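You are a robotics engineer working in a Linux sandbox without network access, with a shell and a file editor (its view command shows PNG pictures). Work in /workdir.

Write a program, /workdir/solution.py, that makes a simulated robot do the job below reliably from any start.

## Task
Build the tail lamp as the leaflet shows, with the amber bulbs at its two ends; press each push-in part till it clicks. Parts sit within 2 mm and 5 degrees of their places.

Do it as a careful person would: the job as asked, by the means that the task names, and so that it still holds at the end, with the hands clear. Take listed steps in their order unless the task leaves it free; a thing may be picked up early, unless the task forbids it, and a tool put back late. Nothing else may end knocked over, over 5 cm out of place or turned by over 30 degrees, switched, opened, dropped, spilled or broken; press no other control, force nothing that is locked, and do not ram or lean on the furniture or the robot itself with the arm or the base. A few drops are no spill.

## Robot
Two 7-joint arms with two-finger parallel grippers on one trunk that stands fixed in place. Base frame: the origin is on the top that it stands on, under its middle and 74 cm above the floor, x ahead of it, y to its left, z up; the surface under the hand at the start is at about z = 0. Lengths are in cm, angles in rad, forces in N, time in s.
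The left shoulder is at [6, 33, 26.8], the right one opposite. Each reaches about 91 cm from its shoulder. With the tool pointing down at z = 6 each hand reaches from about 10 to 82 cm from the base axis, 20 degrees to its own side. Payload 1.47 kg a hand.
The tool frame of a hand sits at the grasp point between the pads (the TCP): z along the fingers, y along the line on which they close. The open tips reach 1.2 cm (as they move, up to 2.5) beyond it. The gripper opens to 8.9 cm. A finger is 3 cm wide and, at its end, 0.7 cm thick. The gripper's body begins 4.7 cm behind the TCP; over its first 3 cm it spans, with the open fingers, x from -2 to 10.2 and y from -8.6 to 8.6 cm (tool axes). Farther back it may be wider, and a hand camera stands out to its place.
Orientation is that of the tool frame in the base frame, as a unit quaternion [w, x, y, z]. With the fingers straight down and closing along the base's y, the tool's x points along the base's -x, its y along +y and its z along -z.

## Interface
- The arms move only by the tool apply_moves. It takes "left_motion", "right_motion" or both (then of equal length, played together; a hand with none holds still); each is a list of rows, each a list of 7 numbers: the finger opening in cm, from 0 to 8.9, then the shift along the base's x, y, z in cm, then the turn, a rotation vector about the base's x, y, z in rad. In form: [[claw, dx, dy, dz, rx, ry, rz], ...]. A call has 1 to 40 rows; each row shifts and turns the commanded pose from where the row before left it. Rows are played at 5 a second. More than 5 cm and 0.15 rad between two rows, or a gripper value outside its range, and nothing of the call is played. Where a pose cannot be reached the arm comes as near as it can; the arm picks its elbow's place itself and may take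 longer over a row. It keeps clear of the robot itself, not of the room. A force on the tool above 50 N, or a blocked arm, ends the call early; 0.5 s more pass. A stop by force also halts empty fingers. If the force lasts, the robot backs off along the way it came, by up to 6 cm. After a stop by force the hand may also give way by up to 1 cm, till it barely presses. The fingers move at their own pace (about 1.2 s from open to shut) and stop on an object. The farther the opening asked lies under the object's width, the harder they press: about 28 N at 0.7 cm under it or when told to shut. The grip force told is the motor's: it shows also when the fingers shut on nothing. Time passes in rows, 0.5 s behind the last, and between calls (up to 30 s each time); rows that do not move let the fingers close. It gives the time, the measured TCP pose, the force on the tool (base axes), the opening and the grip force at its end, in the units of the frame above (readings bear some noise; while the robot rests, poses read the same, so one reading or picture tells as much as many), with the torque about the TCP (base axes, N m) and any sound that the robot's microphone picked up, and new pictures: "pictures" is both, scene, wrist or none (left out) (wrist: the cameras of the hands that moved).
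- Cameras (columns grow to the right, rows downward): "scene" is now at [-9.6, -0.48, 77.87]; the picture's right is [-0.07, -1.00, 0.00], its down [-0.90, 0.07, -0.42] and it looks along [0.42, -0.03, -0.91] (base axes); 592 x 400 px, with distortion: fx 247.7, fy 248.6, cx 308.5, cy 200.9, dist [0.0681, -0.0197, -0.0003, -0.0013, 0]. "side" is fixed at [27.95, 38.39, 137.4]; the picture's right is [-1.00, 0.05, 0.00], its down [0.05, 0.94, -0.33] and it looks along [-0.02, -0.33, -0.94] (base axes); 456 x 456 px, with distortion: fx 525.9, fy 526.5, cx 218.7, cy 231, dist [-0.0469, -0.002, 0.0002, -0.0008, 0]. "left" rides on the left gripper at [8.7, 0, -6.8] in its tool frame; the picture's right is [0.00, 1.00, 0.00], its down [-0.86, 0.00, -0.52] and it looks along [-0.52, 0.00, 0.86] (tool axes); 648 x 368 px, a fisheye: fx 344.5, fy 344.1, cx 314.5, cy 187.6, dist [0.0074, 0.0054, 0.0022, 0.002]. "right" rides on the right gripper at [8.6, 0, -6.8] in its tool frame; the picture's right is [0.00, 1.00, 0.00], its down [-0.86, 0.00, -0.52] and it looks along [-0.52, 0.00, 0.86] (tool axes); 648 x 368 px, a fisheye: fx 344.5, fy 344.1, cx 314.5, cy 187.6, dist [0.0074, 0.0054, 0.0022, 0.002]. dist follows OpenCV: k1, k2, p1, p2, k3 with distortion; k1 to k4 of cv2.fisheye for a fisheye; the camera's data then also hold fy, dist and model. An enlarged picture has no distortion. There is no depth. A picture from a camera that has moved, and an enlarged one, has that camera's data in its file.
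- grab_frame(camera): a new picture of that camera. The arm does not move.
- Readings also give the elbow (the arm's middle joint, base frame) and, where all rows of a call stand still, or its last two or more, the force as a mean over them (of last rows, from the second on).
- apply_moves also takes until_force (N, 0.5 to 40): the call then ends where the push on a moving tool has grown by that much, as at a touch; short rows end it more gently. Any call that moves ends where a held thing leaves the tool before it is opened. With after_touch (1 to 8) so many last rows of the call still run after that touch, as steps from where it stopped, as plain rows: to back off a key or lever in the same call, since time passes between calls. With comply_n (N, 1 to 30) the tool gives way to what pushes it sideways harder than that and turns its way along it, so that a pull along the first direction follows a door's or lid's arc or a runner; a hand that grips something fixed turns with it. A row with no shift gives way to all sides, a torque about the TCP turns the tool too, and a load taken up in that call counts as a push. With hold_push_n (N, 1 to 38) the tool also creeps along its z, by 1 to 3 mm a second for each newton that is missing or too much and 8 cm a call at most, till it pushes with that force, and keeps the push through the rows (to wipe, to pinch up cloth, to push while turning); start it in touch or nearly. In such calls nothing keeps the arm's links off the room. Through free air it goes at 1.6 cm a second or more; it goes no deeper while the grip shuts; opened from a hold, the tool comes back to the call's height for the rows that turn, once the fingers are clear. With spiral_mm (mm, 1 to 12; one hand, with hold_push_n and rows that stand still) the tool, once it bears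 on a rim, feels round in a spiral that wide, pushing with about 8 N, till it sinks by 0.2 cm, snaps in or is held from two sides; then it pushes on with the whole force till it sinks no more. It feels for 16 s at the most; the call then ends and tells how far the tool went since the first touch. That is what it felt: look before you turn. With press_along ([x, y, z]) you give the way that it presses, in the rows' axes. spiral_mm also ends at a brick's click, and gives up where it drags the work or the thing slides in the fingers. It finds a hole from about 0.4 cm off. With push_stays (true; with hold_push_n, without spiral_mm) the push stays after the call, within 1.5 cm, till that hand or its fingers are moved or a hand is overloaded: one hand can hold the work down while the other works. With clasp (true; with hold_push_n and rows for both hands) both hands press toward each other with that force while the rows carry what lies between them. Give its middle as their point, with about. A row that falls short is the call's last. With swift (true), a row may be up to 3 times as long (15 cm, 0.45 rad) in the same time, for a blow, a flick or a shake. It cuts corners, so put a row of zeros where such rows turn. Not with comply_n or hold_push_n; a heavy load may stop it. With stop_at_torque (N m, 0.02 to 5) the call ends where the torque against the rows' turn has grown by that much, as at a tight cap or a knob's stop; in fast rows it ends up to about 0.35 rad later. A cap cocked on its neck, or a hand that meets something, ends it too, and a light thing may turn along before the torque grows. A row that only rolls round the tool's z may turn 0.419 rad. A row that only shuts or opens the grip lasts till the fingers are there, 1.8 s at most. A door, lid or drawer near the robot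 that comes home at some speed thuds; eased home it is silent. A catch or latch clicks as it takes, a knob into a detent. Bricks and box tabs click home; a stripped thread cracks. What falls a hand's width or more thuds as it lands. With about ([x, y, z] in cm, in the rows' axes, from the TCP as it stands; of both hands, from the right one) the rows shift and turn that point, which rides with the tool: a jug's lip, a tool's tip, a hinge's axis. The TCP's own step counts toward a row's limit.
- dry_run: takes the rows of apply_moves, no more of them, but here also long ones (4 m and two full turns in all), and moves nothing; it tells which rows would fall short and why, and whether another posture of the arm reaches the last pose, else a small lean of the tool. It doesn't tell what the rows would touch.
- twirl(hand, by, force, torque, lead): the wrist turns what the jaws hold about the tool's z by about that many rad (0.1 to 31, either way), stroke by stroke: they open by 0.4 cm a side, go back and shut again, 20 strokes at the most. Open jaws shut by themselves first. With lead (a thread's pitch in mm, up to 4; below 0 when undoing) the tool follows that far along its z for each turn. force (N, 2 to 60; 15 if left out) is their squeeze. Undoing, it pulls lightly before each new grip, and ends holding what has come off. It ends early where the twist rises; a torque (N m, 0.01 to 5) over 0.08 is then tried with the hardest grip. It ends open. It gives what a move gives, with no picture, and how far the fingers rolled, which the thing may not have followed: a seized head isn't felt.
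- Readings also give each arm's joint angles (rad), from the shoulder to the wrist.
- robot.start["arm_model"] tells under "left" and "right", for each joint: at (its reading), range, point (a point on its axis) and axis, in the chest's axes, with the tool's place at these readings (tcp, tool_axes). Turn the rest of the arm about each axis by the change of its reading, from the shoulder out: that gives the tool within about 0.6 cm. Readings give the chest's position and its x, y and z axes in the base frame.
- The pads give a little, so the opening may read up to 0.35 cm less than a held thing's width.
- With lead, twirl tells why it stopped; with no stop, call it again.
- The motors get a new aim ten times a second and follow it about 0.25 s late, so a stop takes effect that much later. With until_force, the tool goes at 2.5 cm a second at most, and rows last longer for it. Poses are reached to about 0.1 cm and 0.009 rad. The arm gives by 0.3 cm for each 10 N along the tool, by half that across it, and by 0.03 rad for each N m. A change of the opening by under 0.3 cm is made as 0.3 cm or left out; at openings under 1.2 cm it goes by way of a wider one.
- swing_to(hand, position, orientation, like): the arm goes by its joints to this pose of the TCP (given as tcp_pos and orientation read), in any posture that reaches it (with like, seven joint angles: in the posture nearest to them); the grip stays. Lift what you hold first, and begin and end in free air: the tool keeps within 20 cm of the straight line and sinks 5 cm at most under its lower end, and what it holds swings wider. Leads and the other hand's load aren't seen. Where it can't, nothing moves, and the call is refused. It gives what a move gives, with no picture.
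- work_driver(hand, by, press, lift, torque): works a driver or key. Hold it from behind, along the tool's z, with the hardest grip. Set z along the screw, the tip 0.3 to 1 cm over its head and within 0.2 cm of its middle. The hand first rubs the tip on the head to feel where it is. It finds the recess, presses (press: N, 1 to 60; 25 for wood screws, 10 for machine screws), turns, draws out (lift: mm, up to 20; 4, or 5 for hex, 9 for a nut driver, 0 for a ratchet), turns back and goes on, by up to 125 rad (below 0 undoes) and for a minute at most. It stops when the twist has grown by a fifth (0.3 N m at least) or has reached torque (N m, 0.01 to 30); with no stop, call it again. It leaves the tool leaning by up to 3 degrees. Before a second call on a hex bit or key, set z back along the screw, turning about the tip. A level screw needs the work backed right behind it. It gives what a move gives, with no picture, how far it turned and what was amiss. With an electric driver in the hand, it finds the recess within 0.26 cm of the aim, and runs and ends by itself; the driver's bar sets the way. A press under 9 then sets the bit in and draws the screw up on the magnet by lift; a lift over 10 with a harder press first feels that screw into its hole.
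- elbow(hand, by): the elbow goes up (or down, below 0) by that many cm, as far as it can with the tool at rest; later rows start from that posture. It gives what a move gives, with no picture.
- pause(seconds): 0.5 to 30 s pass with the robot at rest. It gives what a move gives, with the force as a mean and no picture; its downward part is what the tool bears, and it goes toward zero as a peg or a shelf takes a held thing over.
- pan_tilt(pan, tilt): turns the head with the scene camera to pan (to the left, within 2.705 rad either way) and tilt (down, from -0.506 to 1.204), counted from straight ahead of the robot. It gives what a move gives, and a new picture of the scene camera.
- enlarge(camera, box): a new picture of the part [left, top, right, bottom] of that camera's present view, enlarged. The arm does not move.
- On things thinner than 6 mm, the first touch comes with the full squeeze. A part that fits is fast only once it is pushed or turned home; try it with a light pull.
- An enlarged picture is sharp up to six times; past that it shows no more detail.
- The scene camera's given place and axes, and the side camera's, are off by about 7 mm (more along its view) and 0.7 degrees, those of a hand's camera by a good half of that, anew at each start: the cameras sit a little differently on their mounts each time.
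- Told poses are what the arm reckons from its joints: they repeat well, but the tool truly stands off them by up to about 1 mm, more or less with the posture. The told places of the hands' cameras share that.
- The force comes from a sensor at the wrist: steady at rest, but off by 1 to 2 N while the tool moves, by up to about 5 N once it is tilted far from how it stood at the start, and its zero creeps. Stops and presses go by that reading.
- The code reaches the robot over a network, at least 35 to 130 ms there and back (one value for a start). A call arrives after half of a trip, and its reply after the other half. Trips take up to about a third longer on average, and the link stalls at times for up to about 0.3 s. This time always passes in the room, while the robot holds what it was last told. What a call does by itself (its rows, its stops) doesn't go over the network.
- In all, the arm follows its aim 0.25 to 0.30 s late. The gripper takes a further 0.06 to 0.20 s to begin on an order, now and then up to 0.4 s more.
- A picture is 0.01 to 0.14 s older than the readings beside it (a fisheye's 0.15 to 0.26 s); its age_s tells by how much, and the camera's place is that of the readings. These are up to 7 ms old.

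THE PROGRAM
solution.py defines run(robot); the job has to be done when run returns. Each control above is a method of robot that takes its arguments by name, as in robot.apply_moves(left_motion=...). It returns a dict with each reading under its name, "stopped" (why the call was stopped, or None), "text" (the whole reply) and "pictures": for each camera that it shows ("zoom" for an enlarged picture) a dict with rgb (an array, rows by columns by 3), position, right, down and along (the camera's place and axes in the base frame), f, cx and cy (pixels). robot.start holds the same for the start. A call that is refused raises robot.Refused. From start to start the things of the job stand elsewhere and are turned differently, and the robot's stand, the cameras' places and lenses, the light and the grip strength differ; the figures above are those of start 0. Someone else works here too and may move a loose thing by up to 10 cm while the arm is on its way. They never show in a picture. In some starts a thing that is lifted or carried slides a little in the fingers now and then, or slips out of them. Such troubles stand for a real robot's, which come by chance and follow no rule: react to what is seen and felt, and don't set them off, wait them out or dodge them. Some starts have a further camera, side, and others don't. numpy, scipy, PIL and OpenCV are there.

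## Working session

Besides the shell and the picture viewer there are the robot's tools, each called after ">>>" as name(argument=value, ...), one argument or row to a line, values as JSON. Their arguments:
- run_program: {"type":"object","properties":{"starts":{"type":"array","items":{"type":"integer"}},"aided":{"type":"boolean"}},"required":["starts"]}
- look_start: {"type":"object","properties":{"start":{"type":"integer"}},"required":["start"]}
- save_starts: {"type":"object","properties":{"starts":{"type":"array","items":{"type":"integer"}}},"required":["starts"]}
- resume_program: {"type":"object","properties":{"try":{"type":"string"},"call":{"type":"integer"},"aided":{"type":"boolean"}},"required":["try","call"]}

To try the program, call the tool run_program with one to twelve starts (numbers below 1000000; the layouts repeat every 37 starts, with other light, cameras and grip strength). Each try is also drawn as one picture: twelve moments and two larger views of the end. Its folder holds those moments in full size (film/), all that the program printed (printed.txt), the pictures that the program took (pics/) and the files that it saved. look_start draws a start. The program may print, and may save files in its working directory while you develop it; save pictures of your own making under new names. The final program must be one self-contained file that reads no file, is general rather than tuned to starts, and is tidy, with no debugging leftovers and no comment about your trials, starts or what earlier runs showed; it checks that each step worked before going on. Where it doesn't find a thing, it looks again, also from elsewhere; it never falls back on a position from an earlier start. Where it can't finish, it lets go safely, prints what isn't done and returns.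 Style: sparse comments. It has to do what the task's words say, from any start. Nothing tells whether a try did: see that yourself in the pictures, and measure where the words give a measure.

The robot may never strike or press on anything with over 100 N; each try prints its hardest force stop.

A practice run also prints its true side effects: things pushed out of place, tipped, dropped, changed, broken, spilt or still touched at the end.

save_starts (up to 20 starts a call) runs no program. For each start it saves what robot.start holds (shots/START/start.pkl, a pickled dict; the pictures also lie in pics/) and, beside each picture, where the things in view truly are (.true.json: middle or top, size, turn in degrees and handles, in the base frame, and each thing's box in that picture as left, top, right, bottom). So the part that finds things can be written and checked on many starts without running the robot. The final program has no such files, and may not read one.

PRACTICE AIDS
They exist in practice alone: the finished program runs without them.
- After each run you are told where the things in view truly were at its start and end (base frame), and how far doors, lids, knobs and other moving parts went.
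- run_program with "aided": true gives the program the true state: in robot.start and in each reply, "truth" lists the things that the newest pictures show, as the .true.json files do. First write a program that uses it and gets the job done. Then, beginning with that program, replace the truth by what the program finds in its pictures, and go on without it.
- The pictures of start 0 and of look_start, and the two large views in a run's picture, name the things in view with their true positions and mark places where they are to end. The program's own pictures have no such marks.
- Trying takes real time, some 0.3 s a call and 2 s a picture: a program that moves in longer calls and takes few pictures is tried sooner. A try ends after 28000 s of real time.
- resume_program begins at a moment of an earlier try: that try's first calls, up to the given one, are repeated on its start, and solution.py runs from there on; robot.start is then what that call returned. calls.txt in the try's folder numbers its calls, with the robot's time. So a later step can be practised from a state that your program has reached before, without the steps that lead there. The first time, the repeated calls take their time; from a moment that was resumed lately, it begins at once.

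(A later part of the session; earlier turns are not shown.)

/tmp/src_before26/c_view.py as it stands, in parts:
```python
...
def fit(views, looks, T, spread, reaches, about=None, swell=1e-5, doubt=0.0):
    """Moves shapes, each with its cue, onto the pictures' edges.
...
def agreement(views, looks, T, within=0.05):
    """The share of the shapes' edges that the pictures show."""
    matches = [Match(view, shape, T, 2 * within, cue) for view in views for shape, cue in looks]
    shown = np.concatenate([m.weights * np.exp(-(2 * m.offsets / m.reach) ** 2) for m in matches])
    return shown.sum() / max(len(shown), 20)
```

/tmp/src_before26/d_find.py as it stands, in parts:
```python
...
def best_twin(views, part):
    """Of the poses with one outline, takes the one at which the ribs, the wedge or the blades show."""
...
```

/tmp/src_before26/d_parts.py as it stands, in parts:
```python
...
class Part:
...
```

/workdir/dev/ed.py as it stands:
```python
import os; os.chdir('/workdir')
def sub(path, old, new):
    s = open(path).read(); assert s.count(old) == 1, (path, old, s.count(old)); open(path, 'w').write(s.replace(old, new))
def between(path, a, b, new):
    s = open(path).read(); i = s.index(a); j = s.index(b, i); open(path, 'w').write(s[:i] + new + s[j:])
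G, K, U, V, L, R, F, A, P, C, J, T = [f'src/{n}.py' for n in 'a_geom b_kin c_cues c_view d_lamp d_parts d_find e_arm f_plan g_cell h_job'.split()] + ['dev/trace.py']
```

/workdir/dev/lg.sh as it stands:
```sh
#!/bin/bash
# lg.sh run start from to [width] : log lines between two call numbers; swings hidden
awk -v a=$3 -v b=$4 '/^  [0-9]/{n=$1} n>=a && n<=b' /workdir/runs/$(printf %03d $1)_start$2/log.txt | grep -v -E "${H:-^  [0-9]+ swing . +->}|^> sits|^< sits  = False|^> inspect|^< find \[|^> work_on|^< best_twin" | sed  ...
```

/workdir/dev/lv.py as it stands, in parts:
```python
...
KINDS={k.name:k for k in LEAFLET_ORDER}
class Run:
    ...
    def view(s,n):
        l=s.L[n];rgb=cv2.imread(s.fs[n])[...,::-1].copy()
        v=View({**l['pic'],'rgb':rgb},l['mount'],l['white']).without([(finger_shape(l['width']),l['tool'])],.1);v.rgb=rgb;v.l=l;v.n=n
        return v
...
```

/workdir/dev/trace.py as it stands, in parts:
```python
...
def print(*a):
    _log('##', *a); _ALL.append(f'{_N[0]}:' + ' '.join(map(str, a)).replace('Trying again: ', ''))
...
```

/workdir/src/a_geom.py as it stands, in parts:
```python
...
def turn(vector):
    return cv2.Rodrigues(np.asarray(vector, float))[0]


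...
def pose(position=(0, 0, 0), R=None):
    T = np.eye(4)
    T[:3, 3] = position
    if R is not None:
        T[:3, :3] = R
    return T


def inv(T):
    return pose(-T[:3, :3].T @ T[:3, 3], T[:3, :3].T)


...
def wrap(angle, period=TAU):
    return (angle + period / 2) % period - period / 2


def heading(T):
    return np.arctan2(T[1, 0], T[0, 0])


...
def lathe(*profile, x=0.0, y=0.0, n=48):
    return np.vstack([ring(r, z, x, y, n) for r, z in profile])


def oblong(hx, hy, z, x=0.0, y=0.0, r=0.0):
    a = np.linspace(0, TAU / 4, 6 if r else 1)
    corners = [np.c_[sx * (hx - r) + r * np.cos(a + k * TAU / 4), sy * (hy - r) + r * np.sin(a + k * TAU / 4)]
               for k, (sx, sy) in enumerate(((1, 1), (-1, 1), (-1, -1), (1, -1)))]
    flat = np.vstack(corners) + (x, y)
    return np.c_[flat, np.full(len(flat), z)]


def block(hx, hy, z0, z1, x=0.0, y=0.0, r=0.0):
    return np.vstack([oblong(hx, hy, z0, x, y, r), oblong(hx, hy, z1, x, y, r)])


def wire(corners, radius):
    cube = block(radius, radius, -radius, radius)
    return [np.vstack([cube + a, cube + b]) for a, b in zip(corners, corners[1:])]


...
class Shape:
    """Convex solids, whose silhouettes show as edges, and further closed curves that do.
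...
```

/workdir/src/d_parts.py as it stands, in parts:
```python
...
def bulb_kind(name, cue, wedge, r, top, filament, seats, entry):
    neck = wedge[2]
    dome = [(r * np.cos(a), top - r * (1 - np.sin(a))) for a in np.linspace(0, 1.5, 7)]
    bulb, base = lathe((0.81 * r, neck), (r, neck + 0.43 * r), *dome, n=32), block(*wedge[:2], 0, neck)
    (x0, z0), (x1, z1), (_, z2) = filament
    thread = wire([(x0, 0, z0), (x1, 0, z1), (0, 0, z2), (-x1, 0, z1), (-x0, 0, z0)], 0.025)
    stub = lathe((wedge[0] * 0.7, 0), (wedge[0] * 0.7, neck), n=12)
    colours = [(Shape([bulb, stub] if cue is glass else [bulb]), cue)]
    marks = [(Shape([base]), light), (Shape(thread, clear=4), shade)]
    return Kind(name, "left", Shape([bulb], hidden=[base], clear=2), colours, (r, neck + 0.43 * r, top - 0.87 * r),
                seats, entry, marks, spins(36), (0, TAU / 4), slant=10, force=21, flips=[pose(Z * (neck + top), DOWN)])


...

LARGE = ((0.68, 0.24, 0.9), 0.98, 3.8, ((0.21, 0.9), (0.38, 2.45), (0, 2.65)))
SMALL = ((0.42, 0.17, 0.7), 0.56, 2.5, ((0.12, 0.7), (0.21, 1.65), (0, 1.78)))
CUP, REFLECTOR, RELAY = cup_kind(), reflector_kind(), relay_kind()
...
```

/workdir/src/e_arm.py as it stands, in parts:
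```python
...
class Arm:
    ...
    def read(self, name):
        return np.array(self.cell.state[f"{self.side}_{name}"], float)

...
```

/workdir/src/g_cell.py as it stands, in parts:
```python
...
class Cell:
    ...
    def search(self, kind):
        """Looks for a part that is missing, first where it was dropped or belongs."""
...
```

View /workdir/pics/m.png

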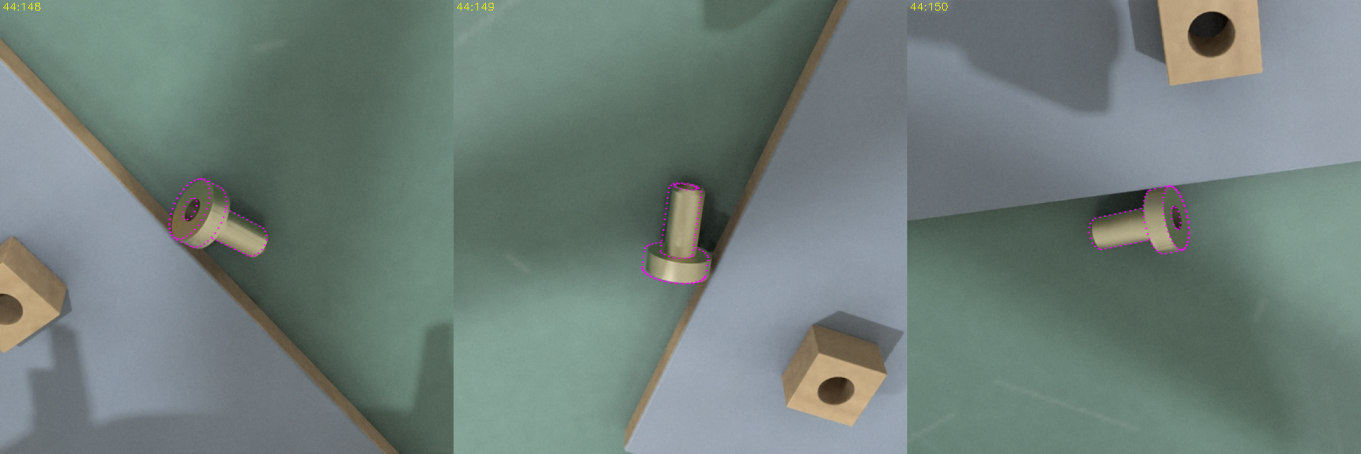

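```bash
cd /workdir; cat dev/lv.py | head -32; python dev/lv.py 26 91:76,77 92:83,84 c=4 s=0.9 raw=1 crop=0.5
```

```text
# views of a real run: R=Run(17,4); v=R.view(102); python dev/lv.py run start:V,V,.. [start:V..] [c=cols] [s=scale] [crop=cm]
exec(open('/workdir/dev/off.py').read())
KINDS={k.name:k for k in LEAFLET_ORDER}
class Run:
    def __init__(s,run,start):
        d=f'/workdir/runs/{run:03d}_start{start}';s.L=pickle.load(open(d+'/log.pkl','rb'));s.start=start
        s.fs=sorted(glob.glob(d+'/pics/*_zoom.png'),key=lambda f:int(f.split('/')[-1].split('_')[0]))
    def view(s,n):
        l=s.L[n];rgb=cv2.imread(s.fs[n])[...,::-1].copy()
        v=View({**l['pic'],'rgb':rgb},l['mount'],l['white']).without([(finger_shape(l['width']),l['tool'])],.1);v.rgb=rgb;v.l=l;v.n=n
        return v
def overlay(v,fits=None,crop=0,gamma=.8):
    im=(255*(v.rgb/255.)**gamma).astype(np.uint8);c=None
    for name,T in v.l['fits'] if fits is None else fits:
        if name=='housing': im=dots(v,move(T,HOUSING.edges(move(inv(T),v.eye),9/v.scale(T[:3,3]))[0]),(0,255,255),im,6)
        else:
            k=KINDS[name];im=show(v,k.shape,T,(255,0,255),im,8);c=move(T,k.shape.middle) if c is None else c
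            for sh,_ in k.marks: im=show(v,sh,T,(0,255,0),im,12)
    if crop and c is not None:
        z=im.shape[0]/(2*crop*v.scale(c));u=v.project(c)
        im=cv2.warpAffine(im,np.array([[z,0,im.shape[1]/2-z*u[0]],[0,z,im.shape[0]/2-z*u[1]]]),im.shape[1::-1],flags=cv2.INTER_CUBIC)
    return im
if __name__=='__main__' and sys.argv[0].endswith('lv.py'):
    o=dict(a.split('=') for a in sys.argv[2:] if '=' in a);ims=[];tags=[]
    for a in sys.argv[2:]:
        if ':' in a:
            R=Run(int(sys.argv[1]),int(a.split(':')[0]))
            for n in map(int,a.split(':')[1].split(',')):
                ims.append(overlay(R.view(n),[] if 'raw' in o else None,float(o.get('crop',0)),float(o.get('g',.8))));tags.append(f'{R.start}:{n}')
    mont(ims,int(o.get('c',3)),'/workdir/pics/m.png',float(o.get('s',.7)),tags)
```

View /workdir/pics/m.png

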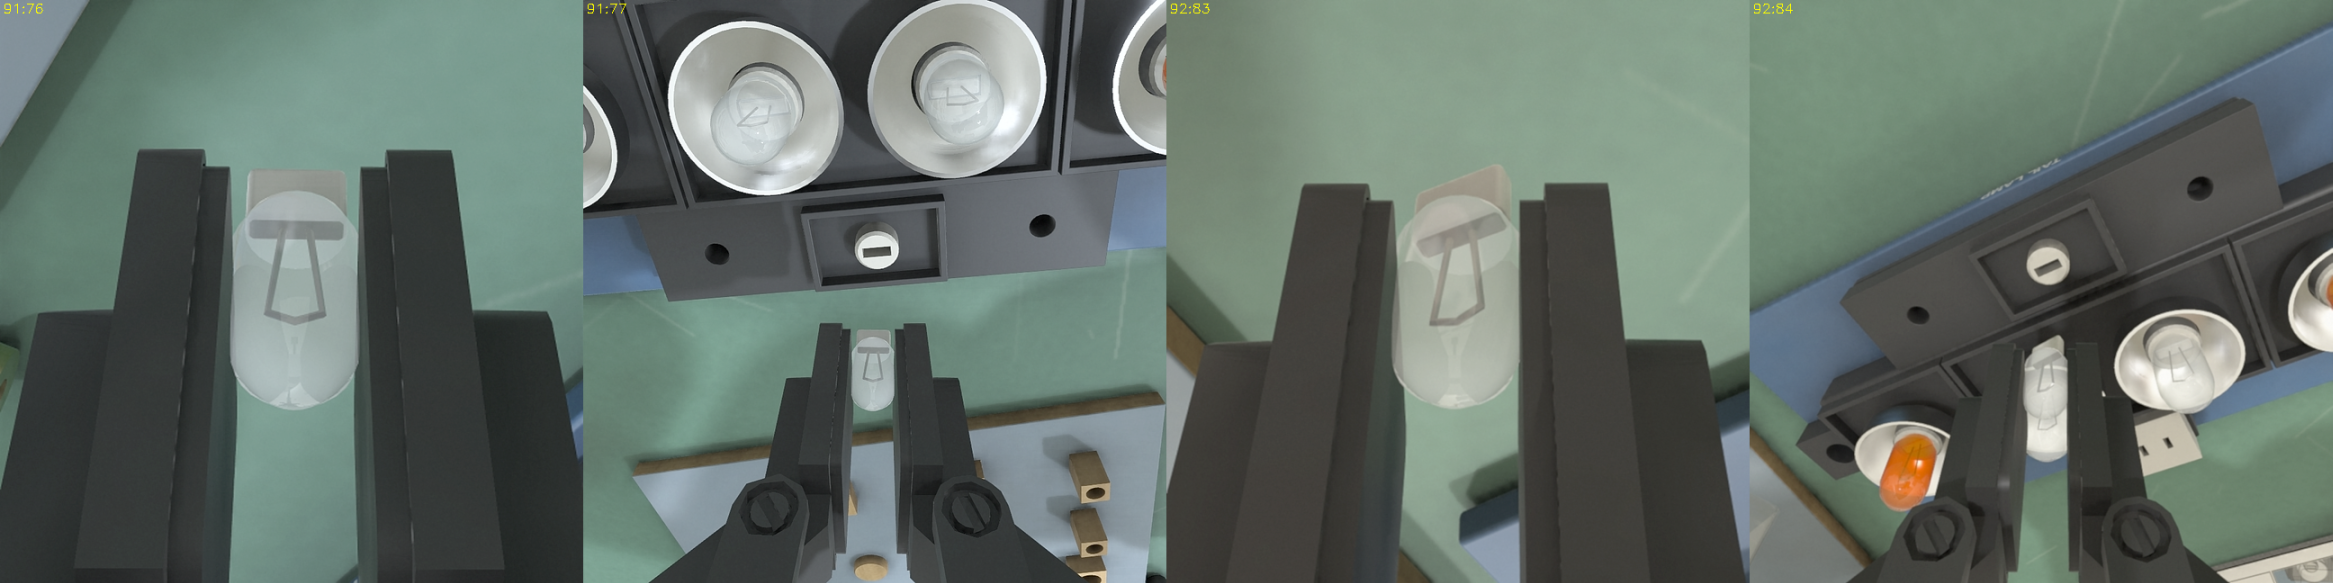

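```bash
cd /workdir; python dev/lv.py 26 91:76 92:83 87:73 88:76 74:73 81:73 c=3 s=0.75 crop=1.3; cat src/c_view.py | sed -n 60,155p; grep -n "def shade" -A6 src/c_cues.py; grep -n "def light" -A4 src/c_cues.py
```

```text
    return values.reshape(-1, *image.shape[2:])[:len(flat)].reshape(np.shape(pixels)[:-1] + image.shape[2:])


def paint(image, clouds, value=1):
    for cloud in clouds:
        cv2.fillConvexPoly(image, cv2.convexHull(np.round(np.clip(cloud, -4000, 4000) * 16).astype(np.int32)), value, cv2.LINE_8, 4)
    return image


def blur(image, sigma):
    return cv2.GaussianBlur(image, (0, 0), sigma)


def ramp(value, zero, one):
    return np.clip((value - zero) / (one - zero), 0, 1)


def balance(views):
    """The tint and level that bring the table to its standard green."""
    r, g, b = np.vstack([view.tone[::4, ::4].reshape(-1, 3) for view in views]).T
    green = (r - g < -0.12) & (b - g < -0.05) & (g > 3.8)
    return np.array([np.median((r - g)[green]) + 0.23, 0, np.median((b - g)[green]) + 0.15]) + np.percentile(g[green], 90) - 5


class Match:
    """The picture's edges nearest to those that a shape at T would show; with a cue, where that cue drops outward."""

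    def __init__(self, view, shape, T, reach, cue=None):
        self.view = view
        scale = view.scale(move(T, shape.middle))
        points, ways = shape.edges(move(inv(T), view.eye), max(shape.radius / 60, 4 / scale), bool(cue))
        pixels = view.project(move(T, points))
        ways = unit(view.project(move(T, points + 0.01 * ways)) - pixels)
        seen = view.sees(pixels)
        self.points, pixels, ways = points[seen], pixels[seen], ways[seen]
        self.normals = np.c_[-ways[:, 1], ways[:, 0]]
        self.reach = max(reach * scale, 1.5)
        across = np.arange(-np.ceil(self.reach) - 1.5, np.ceil(self.reach) + 1.6, 0.5)
        lines = pixels[:, None] + across[:, None] * self.normals[:, None]
        profile = sum(sample(view.map(cue) if cue else view.tone, lines + k * ways[:, None]) for k in (-1.5, 0, 1.5)) / 3
        step = profile[:, 4:] - profile[:, :-4]
        steep = np.maximum(step, 0) if cue else np.sqrt(step.mean(2) ** 2 + 4 * step.var(2))
        across = across[3:-3]
        peaks = (steep[:, 1:-1] >= steep[:, 2:]) & (steep[:, 1:-1] > steep[:, :-2])
        liking = peaks * np.sqrt(np.minimum(steep[:, 1:-1], 0.5)) * np.exp(-0.5 * (across / (0.6 * self.reach)) ** 2)
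        row, k = np.arange(len(pixels)), liking.argmax(1)
        a, b, c = steep[row, k], steep[row, k + 1], steep[row, k + 2]
        self.offsets = across[k] + np.clip(0.25 * (a - c) / np.minimum(a - 2 * b + c, -1e-6), -0.5, 0.5)
        self.targets = pixels + self.offsets[:, None] * self.normals
        self.weights = ramp(b, 0.012, 0.07) * (liking.max(1) > 0)

    def errors(self, T, camera=None):
        return ((self.view.project(move(T, self.points), camera) - self.targets) * self.normals).sum(1)


def solve(errors, matches, spread, start=None, gain=0.3):
    """Robust least squares for a step whose parts are expected within spread of zero."""
    x = np.zeros(len(spread)) if start is None else start
    weights = np.concatenate([m.weights for m in matches])
    reach = np.concatenate([np.full(len(m.weights), m.reach) for m in matches])
    base = errors(x)
    J = np.stack([(errors(x + 1e-4 * e) - base) / 1e-4 for e in np.eye(len(x))], 1)
    step, prior = np.zeros(len(x)), 1 / np.square(spread)
    for k in range(7):
        width = np.maximum(reach / (1.2 + 0.6 * k), 0.6)
        w = gain * weights / (1 + ((base + J @ step) / width) ** 2) ** 2
        step = -np.linalg.solve(J.T @ (J * w[:, None]) + np.diag(prior), J.T @ (w * base) + prior * x)
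    return x + step


def fit(views, looks, T, spread, reaches, about=None, swell=1e-5, doubt=0.0):
    """Moves shapes, each with its cue, onto the pictures' edges.

    The spread is in the axes of the pose about. swell is the share by which the shapes' size may be off,
    doubt the distance by which whole stretches of their edges may."""
    middle = pose(looks[0][0].middle)
    about = T @ middle if about is None else about
    held = inv(about) @ T

    def errors(x):
        swollen = nudged(about, x[:6]) @ held @ middle @ np.diag([1 + x[6]] * 3 + [1]) @ inv(middle)
        return np.concatenate([m.errors(swollen) for m in matches])

    x = np.zeros(7)
    for reach in reaches:
        matches = [Match(view, shape, nudged(about, x[:6]) @ held, reach, cue) for view in views for shape, cue in looks]
        shown = sum(m.weights.sum() for m in matches)
        x = solve(errors, matches, np.r_[spread, swell], x, 1 / (3.3 + shown / 12 * (doubt * views[0].scale(T[:3, 3])) ** 2))
    return nudged(about, x[:6]) @ held


def agreement(views, looks, T, within=0.05):
    """The share of the shapes' edges that the pictures show."""
    matches = [Match(view, shape, T, 2 * within, cue) for view in views for shape, cue in looks]
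    shown = np.concatenate([m.weights * np.exp(-(2 * m.offsets / m.reach) ** 2) for m in matches])
    return shown.sum() / max(len(shown), 20)
9:def shade(r, g, b):
10-    return -light(r, g, b)
11-
12-
13-def warmth(r, g, b):
14-    """Alike for the table and the trays, zero for grey."""
15-    return 0.8 * r - 0.2 * g - 0.6 * b
5:def light(r, g, b):
6-    return (r + g + b) / 3
7-
8-
9-def shade(r, g, b):
```

View /workdir/pics/m.png

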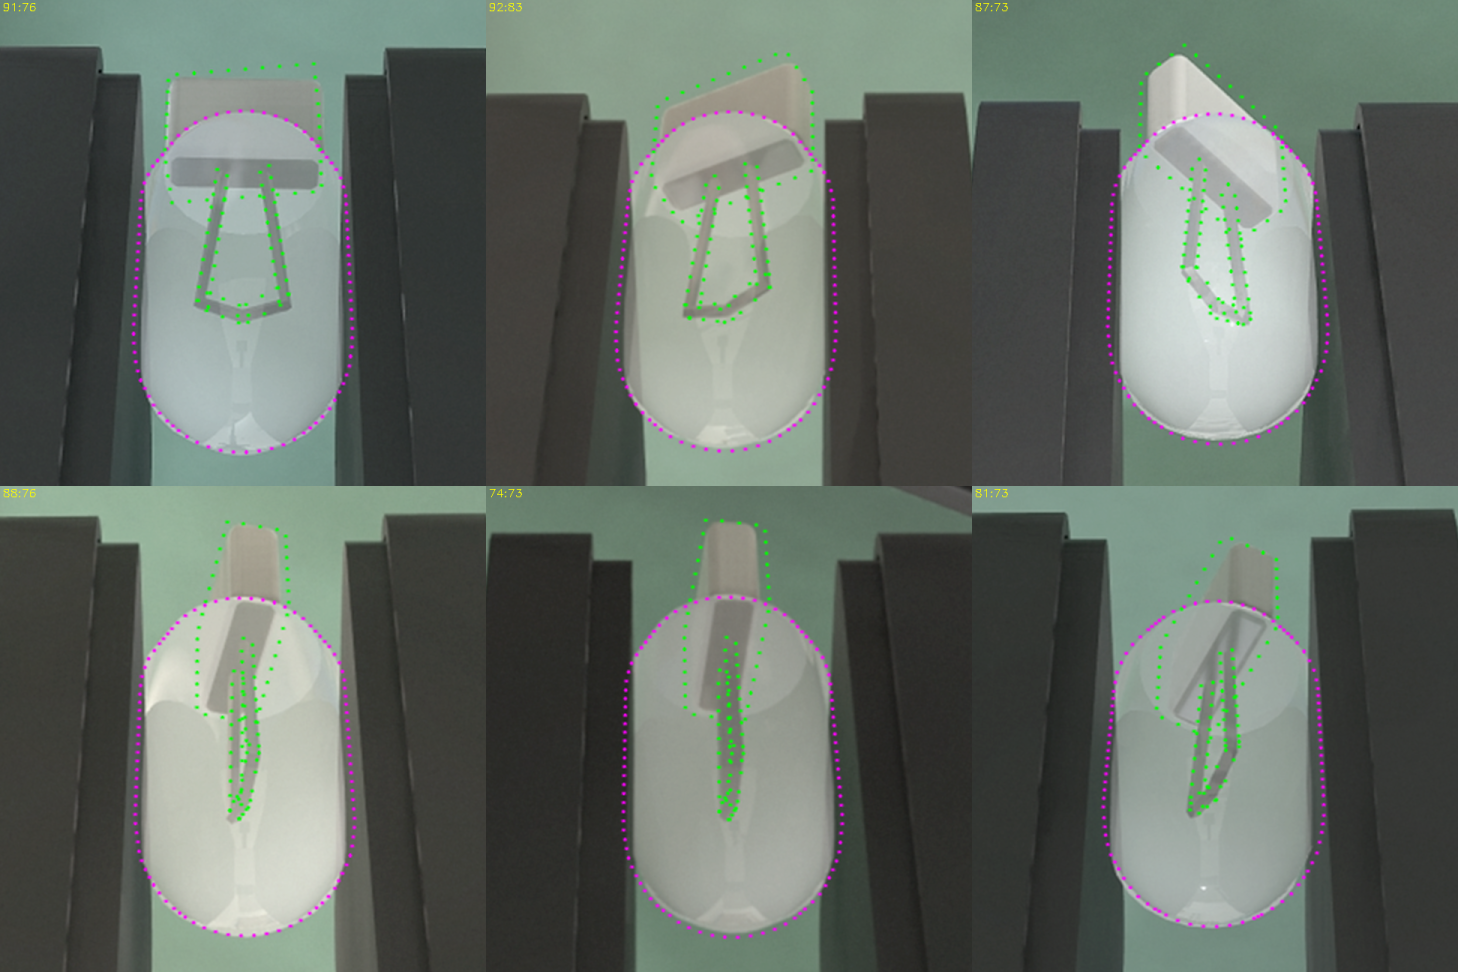

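```bash
cd /workdir; cat > /tmp/hv.py <<'E'
import re,glob,sys
def helds(run,kind):
    out=[]
    for f in sorted(glob.glob(f'/workdir/runs/{run:03d}_start*/log.txt')):
        L=open(f).read().split('\n'); s=int(re.search(r'start(\d+)',f)[1])
        for i,l in enumerate(L):
            m=re.match(r'< find_held V(\d+) = <'+kind,l)
            if m and L[i-1].startswith('< best_twin'): out.append((s,int(m[1])))
    return out
if __name__=='__main__':
    print(' '.join(f'{s}:{v}' for k in ('amber','clear') for s,v in helds(26,k)[0:16:4]))
E
python dev/lv.py 26 $(python /tmp/hv.py) c=4 s=0.65 crop=2.2; cat dev/off.py | head -20; sed -n 100,169p src/a_geom.py
```

```text
# offline loader
import sys,pickle,glob,json,time,os
for f in('a_geom','b_kin','c_view','c_cues','d_lamp','d_parts','d_find','e_arm','f_plan'):
    if os.path.exists(f'/workdir/src/{f}.py'): exec(compile(open(f'/workdir/src/{f}.py').read(),f,'exec'))
sys.path.insert(0,'/workdir/dev')
from mont import mont
from m2 import load
np.set_printoptions(precision=3,suppress=True,linewidth=170)
SETS={**{s:f'007_start{s}' for s in(0,1,3)},**{s:f'009_start{s}' for s in(2,4,7,8,9,10,11,13,16,17)}}
def truth(s):
    seen={}
    for f in glob.glob(f'/workdir/shots/{s%37}/pics/*.true.json'):
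        for t in json.load(open(f))['things']: seen[(t['name'],tuple(t['centre']))]=t
    return list(seen.values())
def mkview(l,mount=np.eye(4),white=np.zeros(3)):
    v=View(l['pic'],mount,white);v.rgb=l['pic']['rgb'];v.tag=l['tag']
    if l['cam']!='scene': v=v.without([(finger_shape(l['state'][l['cam']+'_gripper_width']),v.told@inv(CAMERA))],.15 if mount[0,3] else .8)
    return v
def dots(v,P,col=(255,0,255),im=None,r=5):
    im=v.rgb.copy() if im is None else im
def wire(corners, radius):
    cube = block(radius, radius, -radius, radius)
    return [np.vstack([cube + a, cube + b]) for a, b in zip(corners, corners[1:])]


def along(corners, step):
    """Evenly spaced points on a closed polyline, with the line's direction at each."""
    line = np.vstack([corners, corners[:1]])
    legs = np.diff(line, axis=0)
    ends = np.r_[0, np.cumsum(norm(legs))]
    n = max(2, int(ends[-1] / step))
    at = (np.arange(n) + 0.5) * ends[-1] / n
    k = np.searchsorted(ends, at) - 1
    ways = unit(legs[k])
    return line[k] + ways * (at - ends[k])[:, None], ways


class Solid:
    """A convex piece of a shape."""

    def __init__(self, corners, drawn=True):
        hull = ConvexHull(corners)
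        self.corners, self.drawn = corners[hull.vertices], drawn
        self.planes = np.unique(hull.equations.round(5), axis=0)
        self.middle = self.corners.mean(0)
        self.radius = norm(self.corners - self.middle).max()

    def silhouette(self, eye):
        ahead = unit(self.middle - eye)
        side = unit(np.cross(ahead, (0.13, 0.27, 0.95) if abs(ahead[2]) < 0.8 else X))
        seen = (self.corners - eye) @ np.c_[side, np.cross(ahead, side), ahead]
        flat = (1000 * seen[:, :2] / np.maximum(seen[:, 2:], 0.1)).astype(np.float32)
        return self.corners[cv2.convexHull(flat, returnPoints=False)[:, 0]]

    def hides(self, eye, points, margin=-0.015):
        rays = points - eye
        out = norm(np.cross(unit(rays), self.middle - eye)) < self.radius + abs(margin)
        if out.any():
            room = margin - self.planes[:, :3] @ eye - self.planes[:, 3]
            rate = rays[out] @ self.planes[:, :3].T
            t = room / np.where(np.abs(rate) < 1e-9, 1e-9, rate)
            first = np.where(rate < -1e-9, t, 0).max(1)
            out[out] = first < np.minimum(np.where(rate > -1e-9, t, 1).min(1), 1)
        return out

    def depth(self, points):
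        return -(points @ self.planes[:, :3].T + self.planes[:, 3]).max(1)


class Shape:
    """Convex solids, whose silhouettes show as edges, and further closed curves that do.

    Hidden solids only cover what lies behind them; the first `clear` solids cover nothing."""

    def __init__(self, solids, curves=(), hidden=(), clear=0):
        self.solids = [Solid(s) for s in solids] + [Solid(s, False) for s in hidden]
        self.opaque = self.solids[clear:]
        self.curves = list(curves)
        self.corners = np.vstack([s.corners for s in self.solids])
        self.middle = (self.corners.min(0) + self.corners.max(0)) / 2
        self.radius = norm(self.corners - self.middle).max()

    def edges(self, eye, step, outline=False):
        """Points on the edges seen from eye, and their directions; with outline, only those against the background."""
        lines = [along(s.silhouette(eye), step) for s in self.solids if s.drawn]
        lines += [] if outline else [along(c, step) for c in self.curves]
        points, ways = (np.vstack(x) for x in zip(*lines))
        seen = np.ones(len(points), bool)
        for s in self.opaque:
            seen &= ~s.hides(eye, 2 * points - eye if outline and s.drawn else points)
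```

View /workdir/pics/m.png

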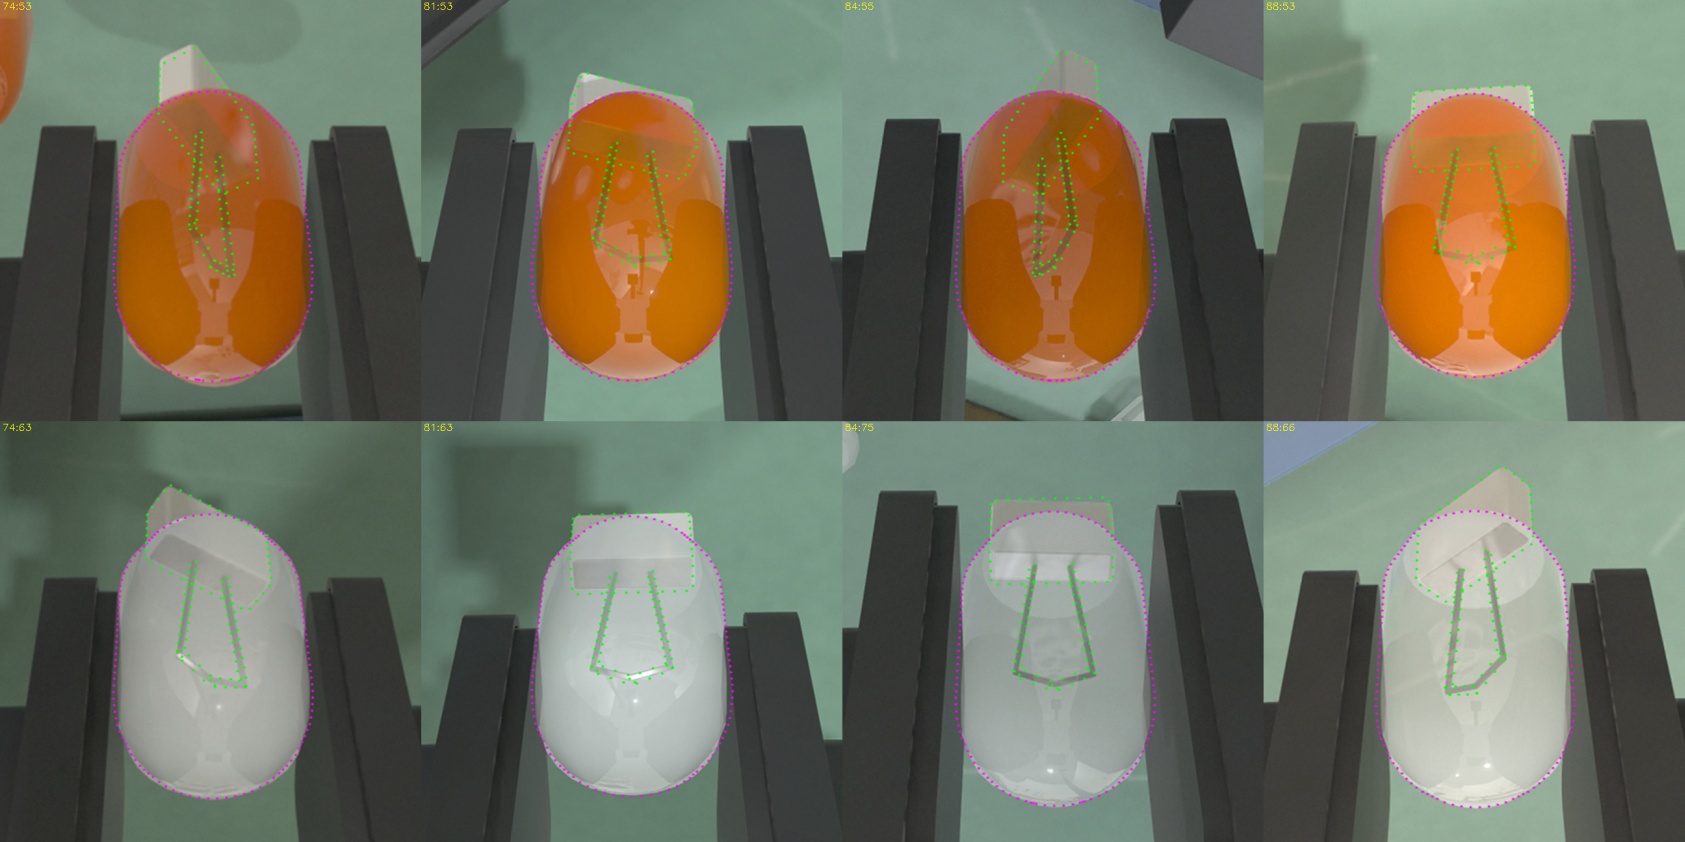

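```bash
cd /workdir; cat > /tmp/yw.py <<'E'
import sys; sys.argv=sys.argv[:1]+sys.argv[1:]
exec(open('/workdir/dev/lv.py').read().split("if __name__")[0]); exec(open('/tmp/hv.py').read().split("if __name__")[0])
cv2.setNumThreads(1)
def marks(p,neck):
    wx,wy,bz,x0,z0,x1,z1,z2,w=p
    thread=wire([(x0,0,z0),(x1,0,z1),(0,0,z2),(-x1,0,z1),(-x0,0,z0)],w)
    return [(Shape([block(wx,wy,0,bz,r=0.04)],[oblong(wx,wy,bz,r=0.04)],clear=1),None),(Shape(thread,clear=4),shade)]
def load_(kinds,step=1):
    D=[]
    for k in kinds:
        for s,n in helds(26,k)[::step]:
            v=Run(26,s).view(n); D.append((v,v.l['fits'][-1][1],s))
    return D
def refit(v,M,T): return fit([v],M,T,(.04,.04,.04,.01,.01,.1),(.08,.05,.03))
if sys.argv[1]=='small': D=load_(['small bulb']); p=np.array([.4,.11,.7,.12,.7,.23,1.65,1.78,.025])
else: D=load_(['clear','amber'],4); p=np.array([.66,.2,.9,.21,.9,.38,2.45,2.65,.025])
Ts=[T for v,T,s in D]
for rnd,st in enumerate((.02,.02,.01,.01)):
    M=marks(p,0); Ts=[refit(v,M,T) for (v,_,s),T in zip(D,Ts)]
    def sc(p): M=marks(p,0); return np.mean([agreement([v],[m],T,.02) for (v,_,s),T in zip(D,Ts) for m in M])
    b=sc(p)
    for i in range(9):
        for d in (1,-1):
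            while True:
                q=p.copy(); q[i]+=d*st*(.3 if i==8 else 1); c=sc(q)
                if c>b: p,b=q,c
                else: break
    print(p,round(b,3))
M=marks(p,0)
print([(s,round(np.degrees(wrap(heading(refit(v,M,T))-heading(T))),1),round(np.degrees(wrap(heading(refit(v,M,T@pose(R=turn(Z*.1))))-heading(T))),1)) for v,T,s in D])
E
(OMP_NUM_THREADS=1 python /tmp/yw.py small > /tmp/o1 2>&1 & OMP_NUM_THREADS=1 python /tmp/yw.py large > /tmp/o2 2>&1; wait); sed 's/np.float64//g' /tmp/o1 /tmp/o2
```

```text
[0.4   0.11  0.7   0.12  0.82  0.23  1.67  1.78  0.025] 0.674
[0.4   0.11  0.7   0.12  0.86  0.23  1.67  1.78  0.025] 0.69
[0.41  0.11  0.7   0.13  0.92  0.22  1.68  1.78  0.022] 0.715
[0.41  0.11  0.7   0.13  0.91  0.22  1.69  1.78  0.022] 0.721
[(74, (0.4), (0.7)), (75, (0.6), (0.6)), (81, (-0.6), (-0.5)), (82, (-0.1), (-0.0)), (84, (0.5), (0.6)), (87, (0.1), (0.1)), (88, (-0.7), (-0.7)), (89, (-1.1), (-0.9)), (90, (0.3), (0.4)), (91, (-6.8), (-6.6)), (92, (-1.5), (-1.5)), (93, (-2.2), (-1.2))]
[0.66  0.2   0.9   0.19  0.88  0.38  2.47  2.63  0.019] 0.652
[0.66  0.2   0.9   0.19  0.9   0.38  2.47  2.63  0.019] 0.671
[0.66  0.2   0.9   0.19  0.9   0.39  2.48  2.62  0.019] 0.683
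[0.66  0.2   0.9   0.19  0.91  0.39  2.48  2.62  0.019] 0.694
[(74, (0.6), (0.6)), (81, (-0.1), (-0.0)), (84, (-3.2), (-3.1)), (88, (-1.2), (-1.1)), (90, (0.3), (0.3)), (92, (0.1), (0.1)), (74, (0.5), (0.6)), (81, (0.3), (0.4)), (84, (0.7), (0.9)), (88, (0.4), (0.6)), (90, (-0.4), (-0.3)), (92, (0.8), (0.9))]
```

```bash
cd /workdir; cat > /tmp/ed6.py <<'E'
exec(open('/workdir/dev/ed.py').read())
sub(R, "bulb, base = lathe((0.81 * r, neck), (r, neck + 0.43 * r), *dome, n=32), block(*wedge[:2], 0, neck)", "bulb, base = lathe((0.81 * r, neck), (r, neck + 0.43 * r), *dome, n=32), block(*wedge[:2], 0, neck, r=0.04)")
sub(R, "(-x0, 0, z0)], 0.025)", "(-x0, 0, z0)], 0.021)")
sub(R, "marks = [(Shape([base]), light), (Shape(thread, clear=4), shade)]", "marks = [(Shape([base], [oblong(*wedge, r=0.04)], clear=1), None), (Shape(thread, clear=4), shade)]")
sub(R, "LARGE = ((0.68, 0.24, 0.9), 0.98, 3.8, ((0.21, 0.9), (0.38, 2.45), (0, 2.65)))", "LARGE = ((0.66, 0.2, 0.9), 0.98, 3.8, ((0.19, 0.9), (0.39, 2.48), (0, 2.62)))")
sub(R, "SMALL = ((0.42, 0.17, 0.7), 0.56, 2.5, ((0.12, 0.7), (0.21, 1.65), (0, 1.78)))", "SMALL = ((0.41, 0.11, 0.7), 0.56, 2.5, ((0.11, 0.7), (0.22, 1.68), (0, 1.78)))")
E
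python /tmp/ed6.py; cat > /tmp/yw2.py <<'E'
exec(open('/workdir/dev/lv.py').read().split("if __name__")[0]); exec(open('/tmp/hv.py').read().split("if __name__")[0])
def refit(v,M,T): return fit([v],M,T,(.04,.04,.04,.01,.01,.1),(.08,.05,.03))
class A_: pass
for name in ('small bulb','clear bulb','amber bulb','relay'):
  k=KINDS[name]; out=[]
  for s,n in helds(26,name):
    R=Run(26,s); v=R.view(n); T=v.l['fits'][-1][1]; held=inv(v.l['tool'])@T
    t=Part(k,T); sc=best_twin([v],t); T1=refit(v,k.marks,t.pose); w=R.view(n+1)
    if not w.l['held']: continue
    T2=w.l['tool']@inv(v.l['tool'])@T1; T3=refit(w,k.marks,T2)
    d=lambda a,b: round(float(np.degrees(wrap(heading(inv(b)@a),np.pi))))
    out.append(f"{s}:{d(T1,T)}/{d(T3,T2)} {sc:.1f}" + (f" w{w.l['width']-v.l['width']:.2f}" if abs(w.l['width']-v.l['width'])>.015 else ''))
  print(name,' | '.join(out))
E
OMP_NUM_THREADS=1 python /tmp/yw2.py
```

```text
small bulb 74:0/1 1.0 | 75:1/0 1.2 | 81:0/-1 1.3 | 82:0/0 1.4 | 84:1/0 1.2 | 87:0/0 1.4 | 88:-1/-1 1.2 | 89:-1/0 1.5 | 90:0/0 1.2 | 91:-7/0 1.6 | 92:-1/6 1.4 w-0.04 | 93:-75/0 1.0
clear bulb 74:1/0 1.1 | 74:0/-1 1.2 | 75:0/0 1.3 | 75:0/-1 1.2 | 81:0/1 1.2 | 81:-1/0 1.4 | 82:-2/1 1.2 | 82:1/-1 1.3 | 84:-3/0 1.5 | 84:1/1 1.2 | 87:0/0 1.4 | 87:0/0 1.3 | 88:-1/0 1.2 | 88:-2/-1 1.2 | 89:0/0 1.2 | 89:0/0 1.4 | 90:0/0 1.3 | 90:1/1 1.2 | 91:0/-1 1.3 | 91:1/1 1.4 | 92:0/0 1.2 | 92:0/-4 1.3 w-0.03 | 93:0/0 1.1 | 93:0/0 1.3
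amber bulb 74:0/2 0.9 | 74:0/1 0.8 | 75:-1/-1 1.2 | 75:0/-1 1.2 | 81:0/-1 1.2 | 81:0/0 1.1 | 82:-3/1 1.2 | 82:-2/0 1.1 | 84:0/-1 1.2 | 84:0/0 1.3 | 87:-1/1 1.2 | 87:1/1 1.2 | 88:0/0 1.3 | 88:0/0 1.1 | 89:0/0 1.3 | 89:-4/-2 1.5 | 90:-1/1 1.0 | 90:0/0 1.0 | 91:-1/-1 1.0 | 91:0/-1 1.3 | 92:1/0 1.2 | 92:1/1 0.9 | 93:2/0 1.1 | 93:0/0 1.2
relay 74:3/0 0.3 | 74:1/0 0.3 | 74:1/0 0.3 | 75:-1/0 0.2 | 81:-1/0 0.7 | 82:-1/0 0.8 | 84:2/-1 0.7 | 87:-1/0 0.6 | 87:-49/0 0.2 | 88:0/0 0.7 | 89:0/0 0.3 | 90:2/0 0.3 | 91:-1/0 0.4 | 91:-1/0 0.6 | 92:1/0 0.4 | 93:-2/0 0.2 | 93:-1/0 0.3
```

```bash
cd /workdir; awk '/> work_on small bulb/{f=1} /> work_on indicator/{f=0} f' runs/026_start93/log.txt | grep -v -E "swing|< direct.*None|^< work_on|> sits|< sits" | cut -c1-180 | head -60
```

```text
> work_on small bulb {[ 0.  -5.3  2.9] t0 y0}
> inspect <small bulb [46.27 26.9   2.16] t12 y-0 s0.53>
  293 apply l [0. 0. 0.]  -> [31.24  1.7  10.51] t1 F[-0.9  0.5  0.6] w8.84 g0   
< find [V70 V71 V72] small bulb = [<small bulb [46.3  27.11  2.18] t5 y0 s0.43>] 0.37/0.70 0.4s
< best_twin [V70 V71 V72] = 0.65  0.3s
< best_twin [V70 V71 V72] = 0.43  0.3s
< inspect  = [left [V70 V71 V72]] <small bulb [46.3  27.11  2.18] t5 y175 s0.53> 1.4s
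< direct <small bulb [46.3  27.11  2.18] t5 y175 s0.53> {[35.53  5.86  2.9 ] t0 y162} = [0.92 {[-0.    0.    3.66] t180 y127} 1.12 {[35.53  5.86  2.7 ] t0 y162}] pitch -0 tip [-0. 
> pick left <small bulb [46.3  27.11  2.18] t5 y175 s0.53> {[-0.    0.    3.66] t180 y127} 1.12
  303 apply l [0. 0. 0.]  -> [47.24 28.53 12.82] t0 F[-0.7  0.7  0.4] w1.76 g0   
  305 apply l [ 0.   -0.   -6.05] until_force=3.5 -> [46.45 26.97  4.54] t5 F[-0.6  1.1  0.5] w1.76 g0   
  306 apply l [0. 0. 0.]  -> [46.45 26.96  4.53] t5 F[-0.7  1.1  0.8] w1.12 g18   
  307 apply l [0.   0.   7.08]  -> [46.38 26.93 11.59] t5 F[-0.9  0.8  0.6] w1.12 g18   
< best_twin [V73] = 0.56  0.1s
< find_held V73 = <small bulb [-0.02  0.02  2.31] t179 y53 s0.65> moved [-0.02  0.02 -0.05] [-0.01  0.01 -1.29] 0.2s
> insert left {[ 0.  -5.3  2.9] t0 y0}
> line_up left {[ 0.  -5.3  2.9] t0 y0} 0
< find_held V74 = <small bulb [-0.02  0.02  2.31] t179 y53 s0.65> moved [0. 0. 0.] [0. 0. 0.] 0.8s
< refit_housing [V74] = [{[33.84  0.74 -0.  ] t0 y162} 0.83] moved [-0.03 -0.09 -0.01] -0.001 0.1s
< line_up  = [{[35.53  5.82  6.45] t179 y35} True]  1.1s
  314 apply l [-0.03 -0.07 -5.65] until_force=3.5 -> [35.5   5.81  7.27] t1 F[-0.7  1.2  1.1] w1.12 g18  STOP  touch 
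  315 apply l [0. 0. 0.] hold_push_n=8 spiral_mm=3 -> [36.11  5.63  6.18] t0 F[-0.1  0.8  2.5] w1.12 g19  STOP  it sank and bears again, or is held from two sides [0.56, -0.18, -1.
  316 apply l [0. 0. 0.] hold_push_n=21 -> [36.13  5.62  6.14] t0 F[-2.2  2.8 21.2] w1.12 g19   
  317 apply l [0. 0. 0.]  -> [36.11  5.64  6.14] t0 F[-0.8  1.   0.4] w1.72 g0   
  318 apply l [ 0.28 -0.26  5.33]  -> [36.06  5.66 10.49] t0 F[-0.4  1.1  0.7] w1.72 g0   
< insert  = False  1.1s
> press left small bulb {[ 0.  -5.3  2.9] t0 y0}
  319 apply l [0. 0. 0.]  -> [36.06  5.67 10.49] t0 F[-0.3  1.1  0.7] w0.00 g22   
  321 apply l [ 0.    0.   -3.31] until_force=3.5 -> [35.54  5.75  7.25] t0 F[-0.9  1.1  0.8] w0.00 g21   
  322 apply l [0.   0.   3.31]  -> [35.51  5.79 10.55] t0 F[-0.7  1.3  0.4] w0.00 g22   
< press  = False  0.1s
> work_on small bulb {[ 0.  -5.3  2.9] t0 y0}
> inspect <small bulb [35.5   5.77  4.15] t0 y162 s1.00>
  323 apply l [0. 0. 0.]  -> [35.51  5.77 10.57] t0 F[-0.8  1.1  0.5] w8.88 g0   
< find [V75 V76 V77] small bulb = [<small bulb [35.59  5.83  3.5 ] t74 y13 s0.32>] 0.55/0.44 0.4s
< best_twin [V75 V76 V77] = 0.47  0.2s
< best_twin [V75 V76 V77] = 0.25  0.2s
< inspect  = [left [V75 V76 V77]] <small bulb [35.59  5.83  3.5 ] t74 y106 s1.00> 1.3s
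< refit_housing [V75 V76 V77] = [{[33.86  0.79  0.04] t0 y162} 0.67] moved [0.02 0.06 0.03] -0.001 0.4s
> restage left <small bulb [35.59  5.83  3.5 ] t74 y106 s1.00> {[ 0.  -5.3  2.9] t0 y0}
< restage  = False  9.2s
> make_room left <small bulb [35.59  5.83  3.5 ] t74 y106 s1.00>
> work_on small bulb {[ 0.  -5.3  2.9] t0 y0}
> inspect <small bulb [35.59  5.83  3.5 ] t74 y106 s1.00>
< find [V78 V79 V80] small bulb = [<small bulb [35.56  5.83  3.53] t77 y16 s0.31>] 0.54/0.42 0.4s
< best_twin [V78 V79 V80] = 0.49  0.3s
< best_twin [V78 V79 V80] = 0.26  0.2s
< inspect  = [left [V78 V79 V80]] <small bulb [35.56  5.83  3.53] t77 y78 s1.00> 1.3s
< refit_housing [V78 V79 V80] = [{[33.82  0.8   0.03] t0 y162} 0.62] moved [-0.03  0.06  0.04] 0.000 0.4s
> restage left <small bulb [35.56  5.83  3.53] t77 y78 s1.00> {[ 0.  -5.3  2.9] t0 y0}
< restage  = False  9.0s
> make_room left <small bulb [35.56  5.83  3.53] t77 y78 s1.00>
> shove left <small bulb [35.56  5.83  3.53] t77 y78 s1.00>
< shove  = False  0.1s
## Trying again: the fingers find no way to the small bulb.
> work_on small bulb {[ 0.  -5.3  2.9] t0 y0}
> inspect <small bulb [35.56  5.83  3.53] t77 y78 s1.00>
< find [V81 V82 V83] small bulb = [<small bulb [35.55  5.85  3.55] t74 y12 s0.32>] 0.54/0.44 0.3s
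< best_twin [V81 V82 V83] = 0.51  0.2s
< best_twin [V81 V82 V83] = 0.25  0.2s
```

```bash
cd /workdir; sh dev/lg.sh 26 91 522 572 170 | grep -v -E "^< direct.*None|^< work_on|> sits|< sits|^   <(steel|gromm|relay)" | head -50; grep -n "inspect  =.*round refl" runs/026_start91/log.txt | cut -c1-150
```

```text
 523 r [-0.02 0.08 -7.4 ]  -> [29.46 14.22 7.06] t44 F[-1 0.3 0.7] w3.13 g27 STOP touch 
 524 r [0 0 0] hold_push_n=8 spiral_mm=3 -> [29.63 13.94 7.01] t44 F[2 0.4 9.4] w3.13 g28 [0.15, -0.28, -0.02]
 525 r [0 0 6.46] -> [29.33 13.98 13.23] t44 F[-1 0.5 0 ] w3.13 g28 
< find_held V112 = <round reflector [1.37 -0.02 3.43] t135 y80 s0.72> moved [-0.01 -0.01 -0.03] [0 0.01 0 ]
> line_up right {[5.8 -5.3 1.8] t0 y0} 0
< find_held V113 = <round reflector [1.37 -0.02 3.43] t135 y80 s0.72> moved [0 0 0] [0 0 0]
< refit_housing [V113] = [{[34.98 6.93 0.01] t0 y174} 0.67] moved [0.03 -0.02 0 ] -0.002
< line_up = [{[29.54 14.21 6.18] t135 y99} True]
 532 r [0.04 0.02 -7.4 ]  -> [29.49 14.18 7.01] t45 F[-0.9 0.5 0.6] w3.13 g28 STOP touch 
 533 r [0 0 0] hold_push_n=8 spiral_mm=3 -> [29.56 13.91 6.97] t45 F[0.7 1.5 7.5] w3.13 g27 [0.03, -0.33, -0.02]
 534 r [0 0 6.45] -> [29.35 13.97 13.23] t45 F[-1.1 0.5 0.1] w3.13 g27 
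## Trying again: the round reflector slipped out.
> survey [21.14 3.83 1 ] 30
 537 l [0 0 0] -> [26.06 33.02 54.29] t0 F[0 -1.2 1 ] w8.84 g0 
< survey = None 
 <relay [34.16 -29.83 2.97] t1 y-0 s0.55>
 <steel collar [52.6 37.82 1.11] t1 y-0 s0.65>
 <steel collar [35.79 23.95 0.66] t76 y11 s0.62>
 <grommet [29.44 51.96 0.84] t10 y0 s0.53>
 <grommet [22.7 43.39 0.83] t2 y-0 s0.51>
 <round reflector [7.16 -0.19 1.34] t161 y119 s0.25>
 doubtful
> search round reflector
 551 r [0 0 0] -> [26.06 -33 54.31] t0 F[-0.9 0.1 0.2] w8.84 g0 
< inspect = [right [V118 V119 V120]] <round reflector [6.9 0.05 0.86] t176 y-0 s0.25>
> restage right <round reflector [6.9 0.05 0.86] t176 y-0 s0.25> {[5.8 -5.3 1.8] t0 y0}
< restage = False
> make_room right <round reflector [6.9 0.05 0.86] t176 y-0 s0.25>
< inspect = [right [V121 V122 V123]] <round reflector [6.99 0.05 0.92] t171 y-161 s0.25>
> restage right <round reflector [6.99 0.05 0.92] t171 y-161 s0.25> {[5.8 -5.3 1.8] t0 y0}
< restage = False
> make_room right <round reflector [6.99 0.05 0.92] t171 y-161 s0.25>
> shove right <round reflector [6.99 0.05 0.92] t171 y-161 s0.25>
< shove = False
## Trying again: the fingers find no way to the round reflector.
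598:< inspect  = [right [V100 V101 V102]] <round reflector [ 39.71 -25.22   1.84] t2 y0 s0.48> 0.9s
639:< inspect  = [right [V105 V106 V107]] <round reflector [ 38.53 -33.13   1.25] t55 y-1 s0.47> 0.9s
706:< inspect  = [right [V118 V119 V120]] <round reflector [6.9  0.05 0.86] t176 y-0 s0.25> 1.2s
722:< inspect  = [right [V121 V122 V123]] <round reflector [6.99 0.05 0.92] t171 y-161 s0.25> 1.1s
740:< inspect  = [right [V124 V125 V126]] <round reflector [6.93 0.06 0.88] t175 y0 s0.25> 1.4s
756:< inspect  = [right [V127 V128 V129]] <round reflector [7.19 0.12 1.06] t160 y-159 s0.25> 1.0s
774:< inspect  = [right [V130 V131 V132]] <round reflector [7.02 0.07 0.92] t170 y-160 s0.25> 1.1s
```

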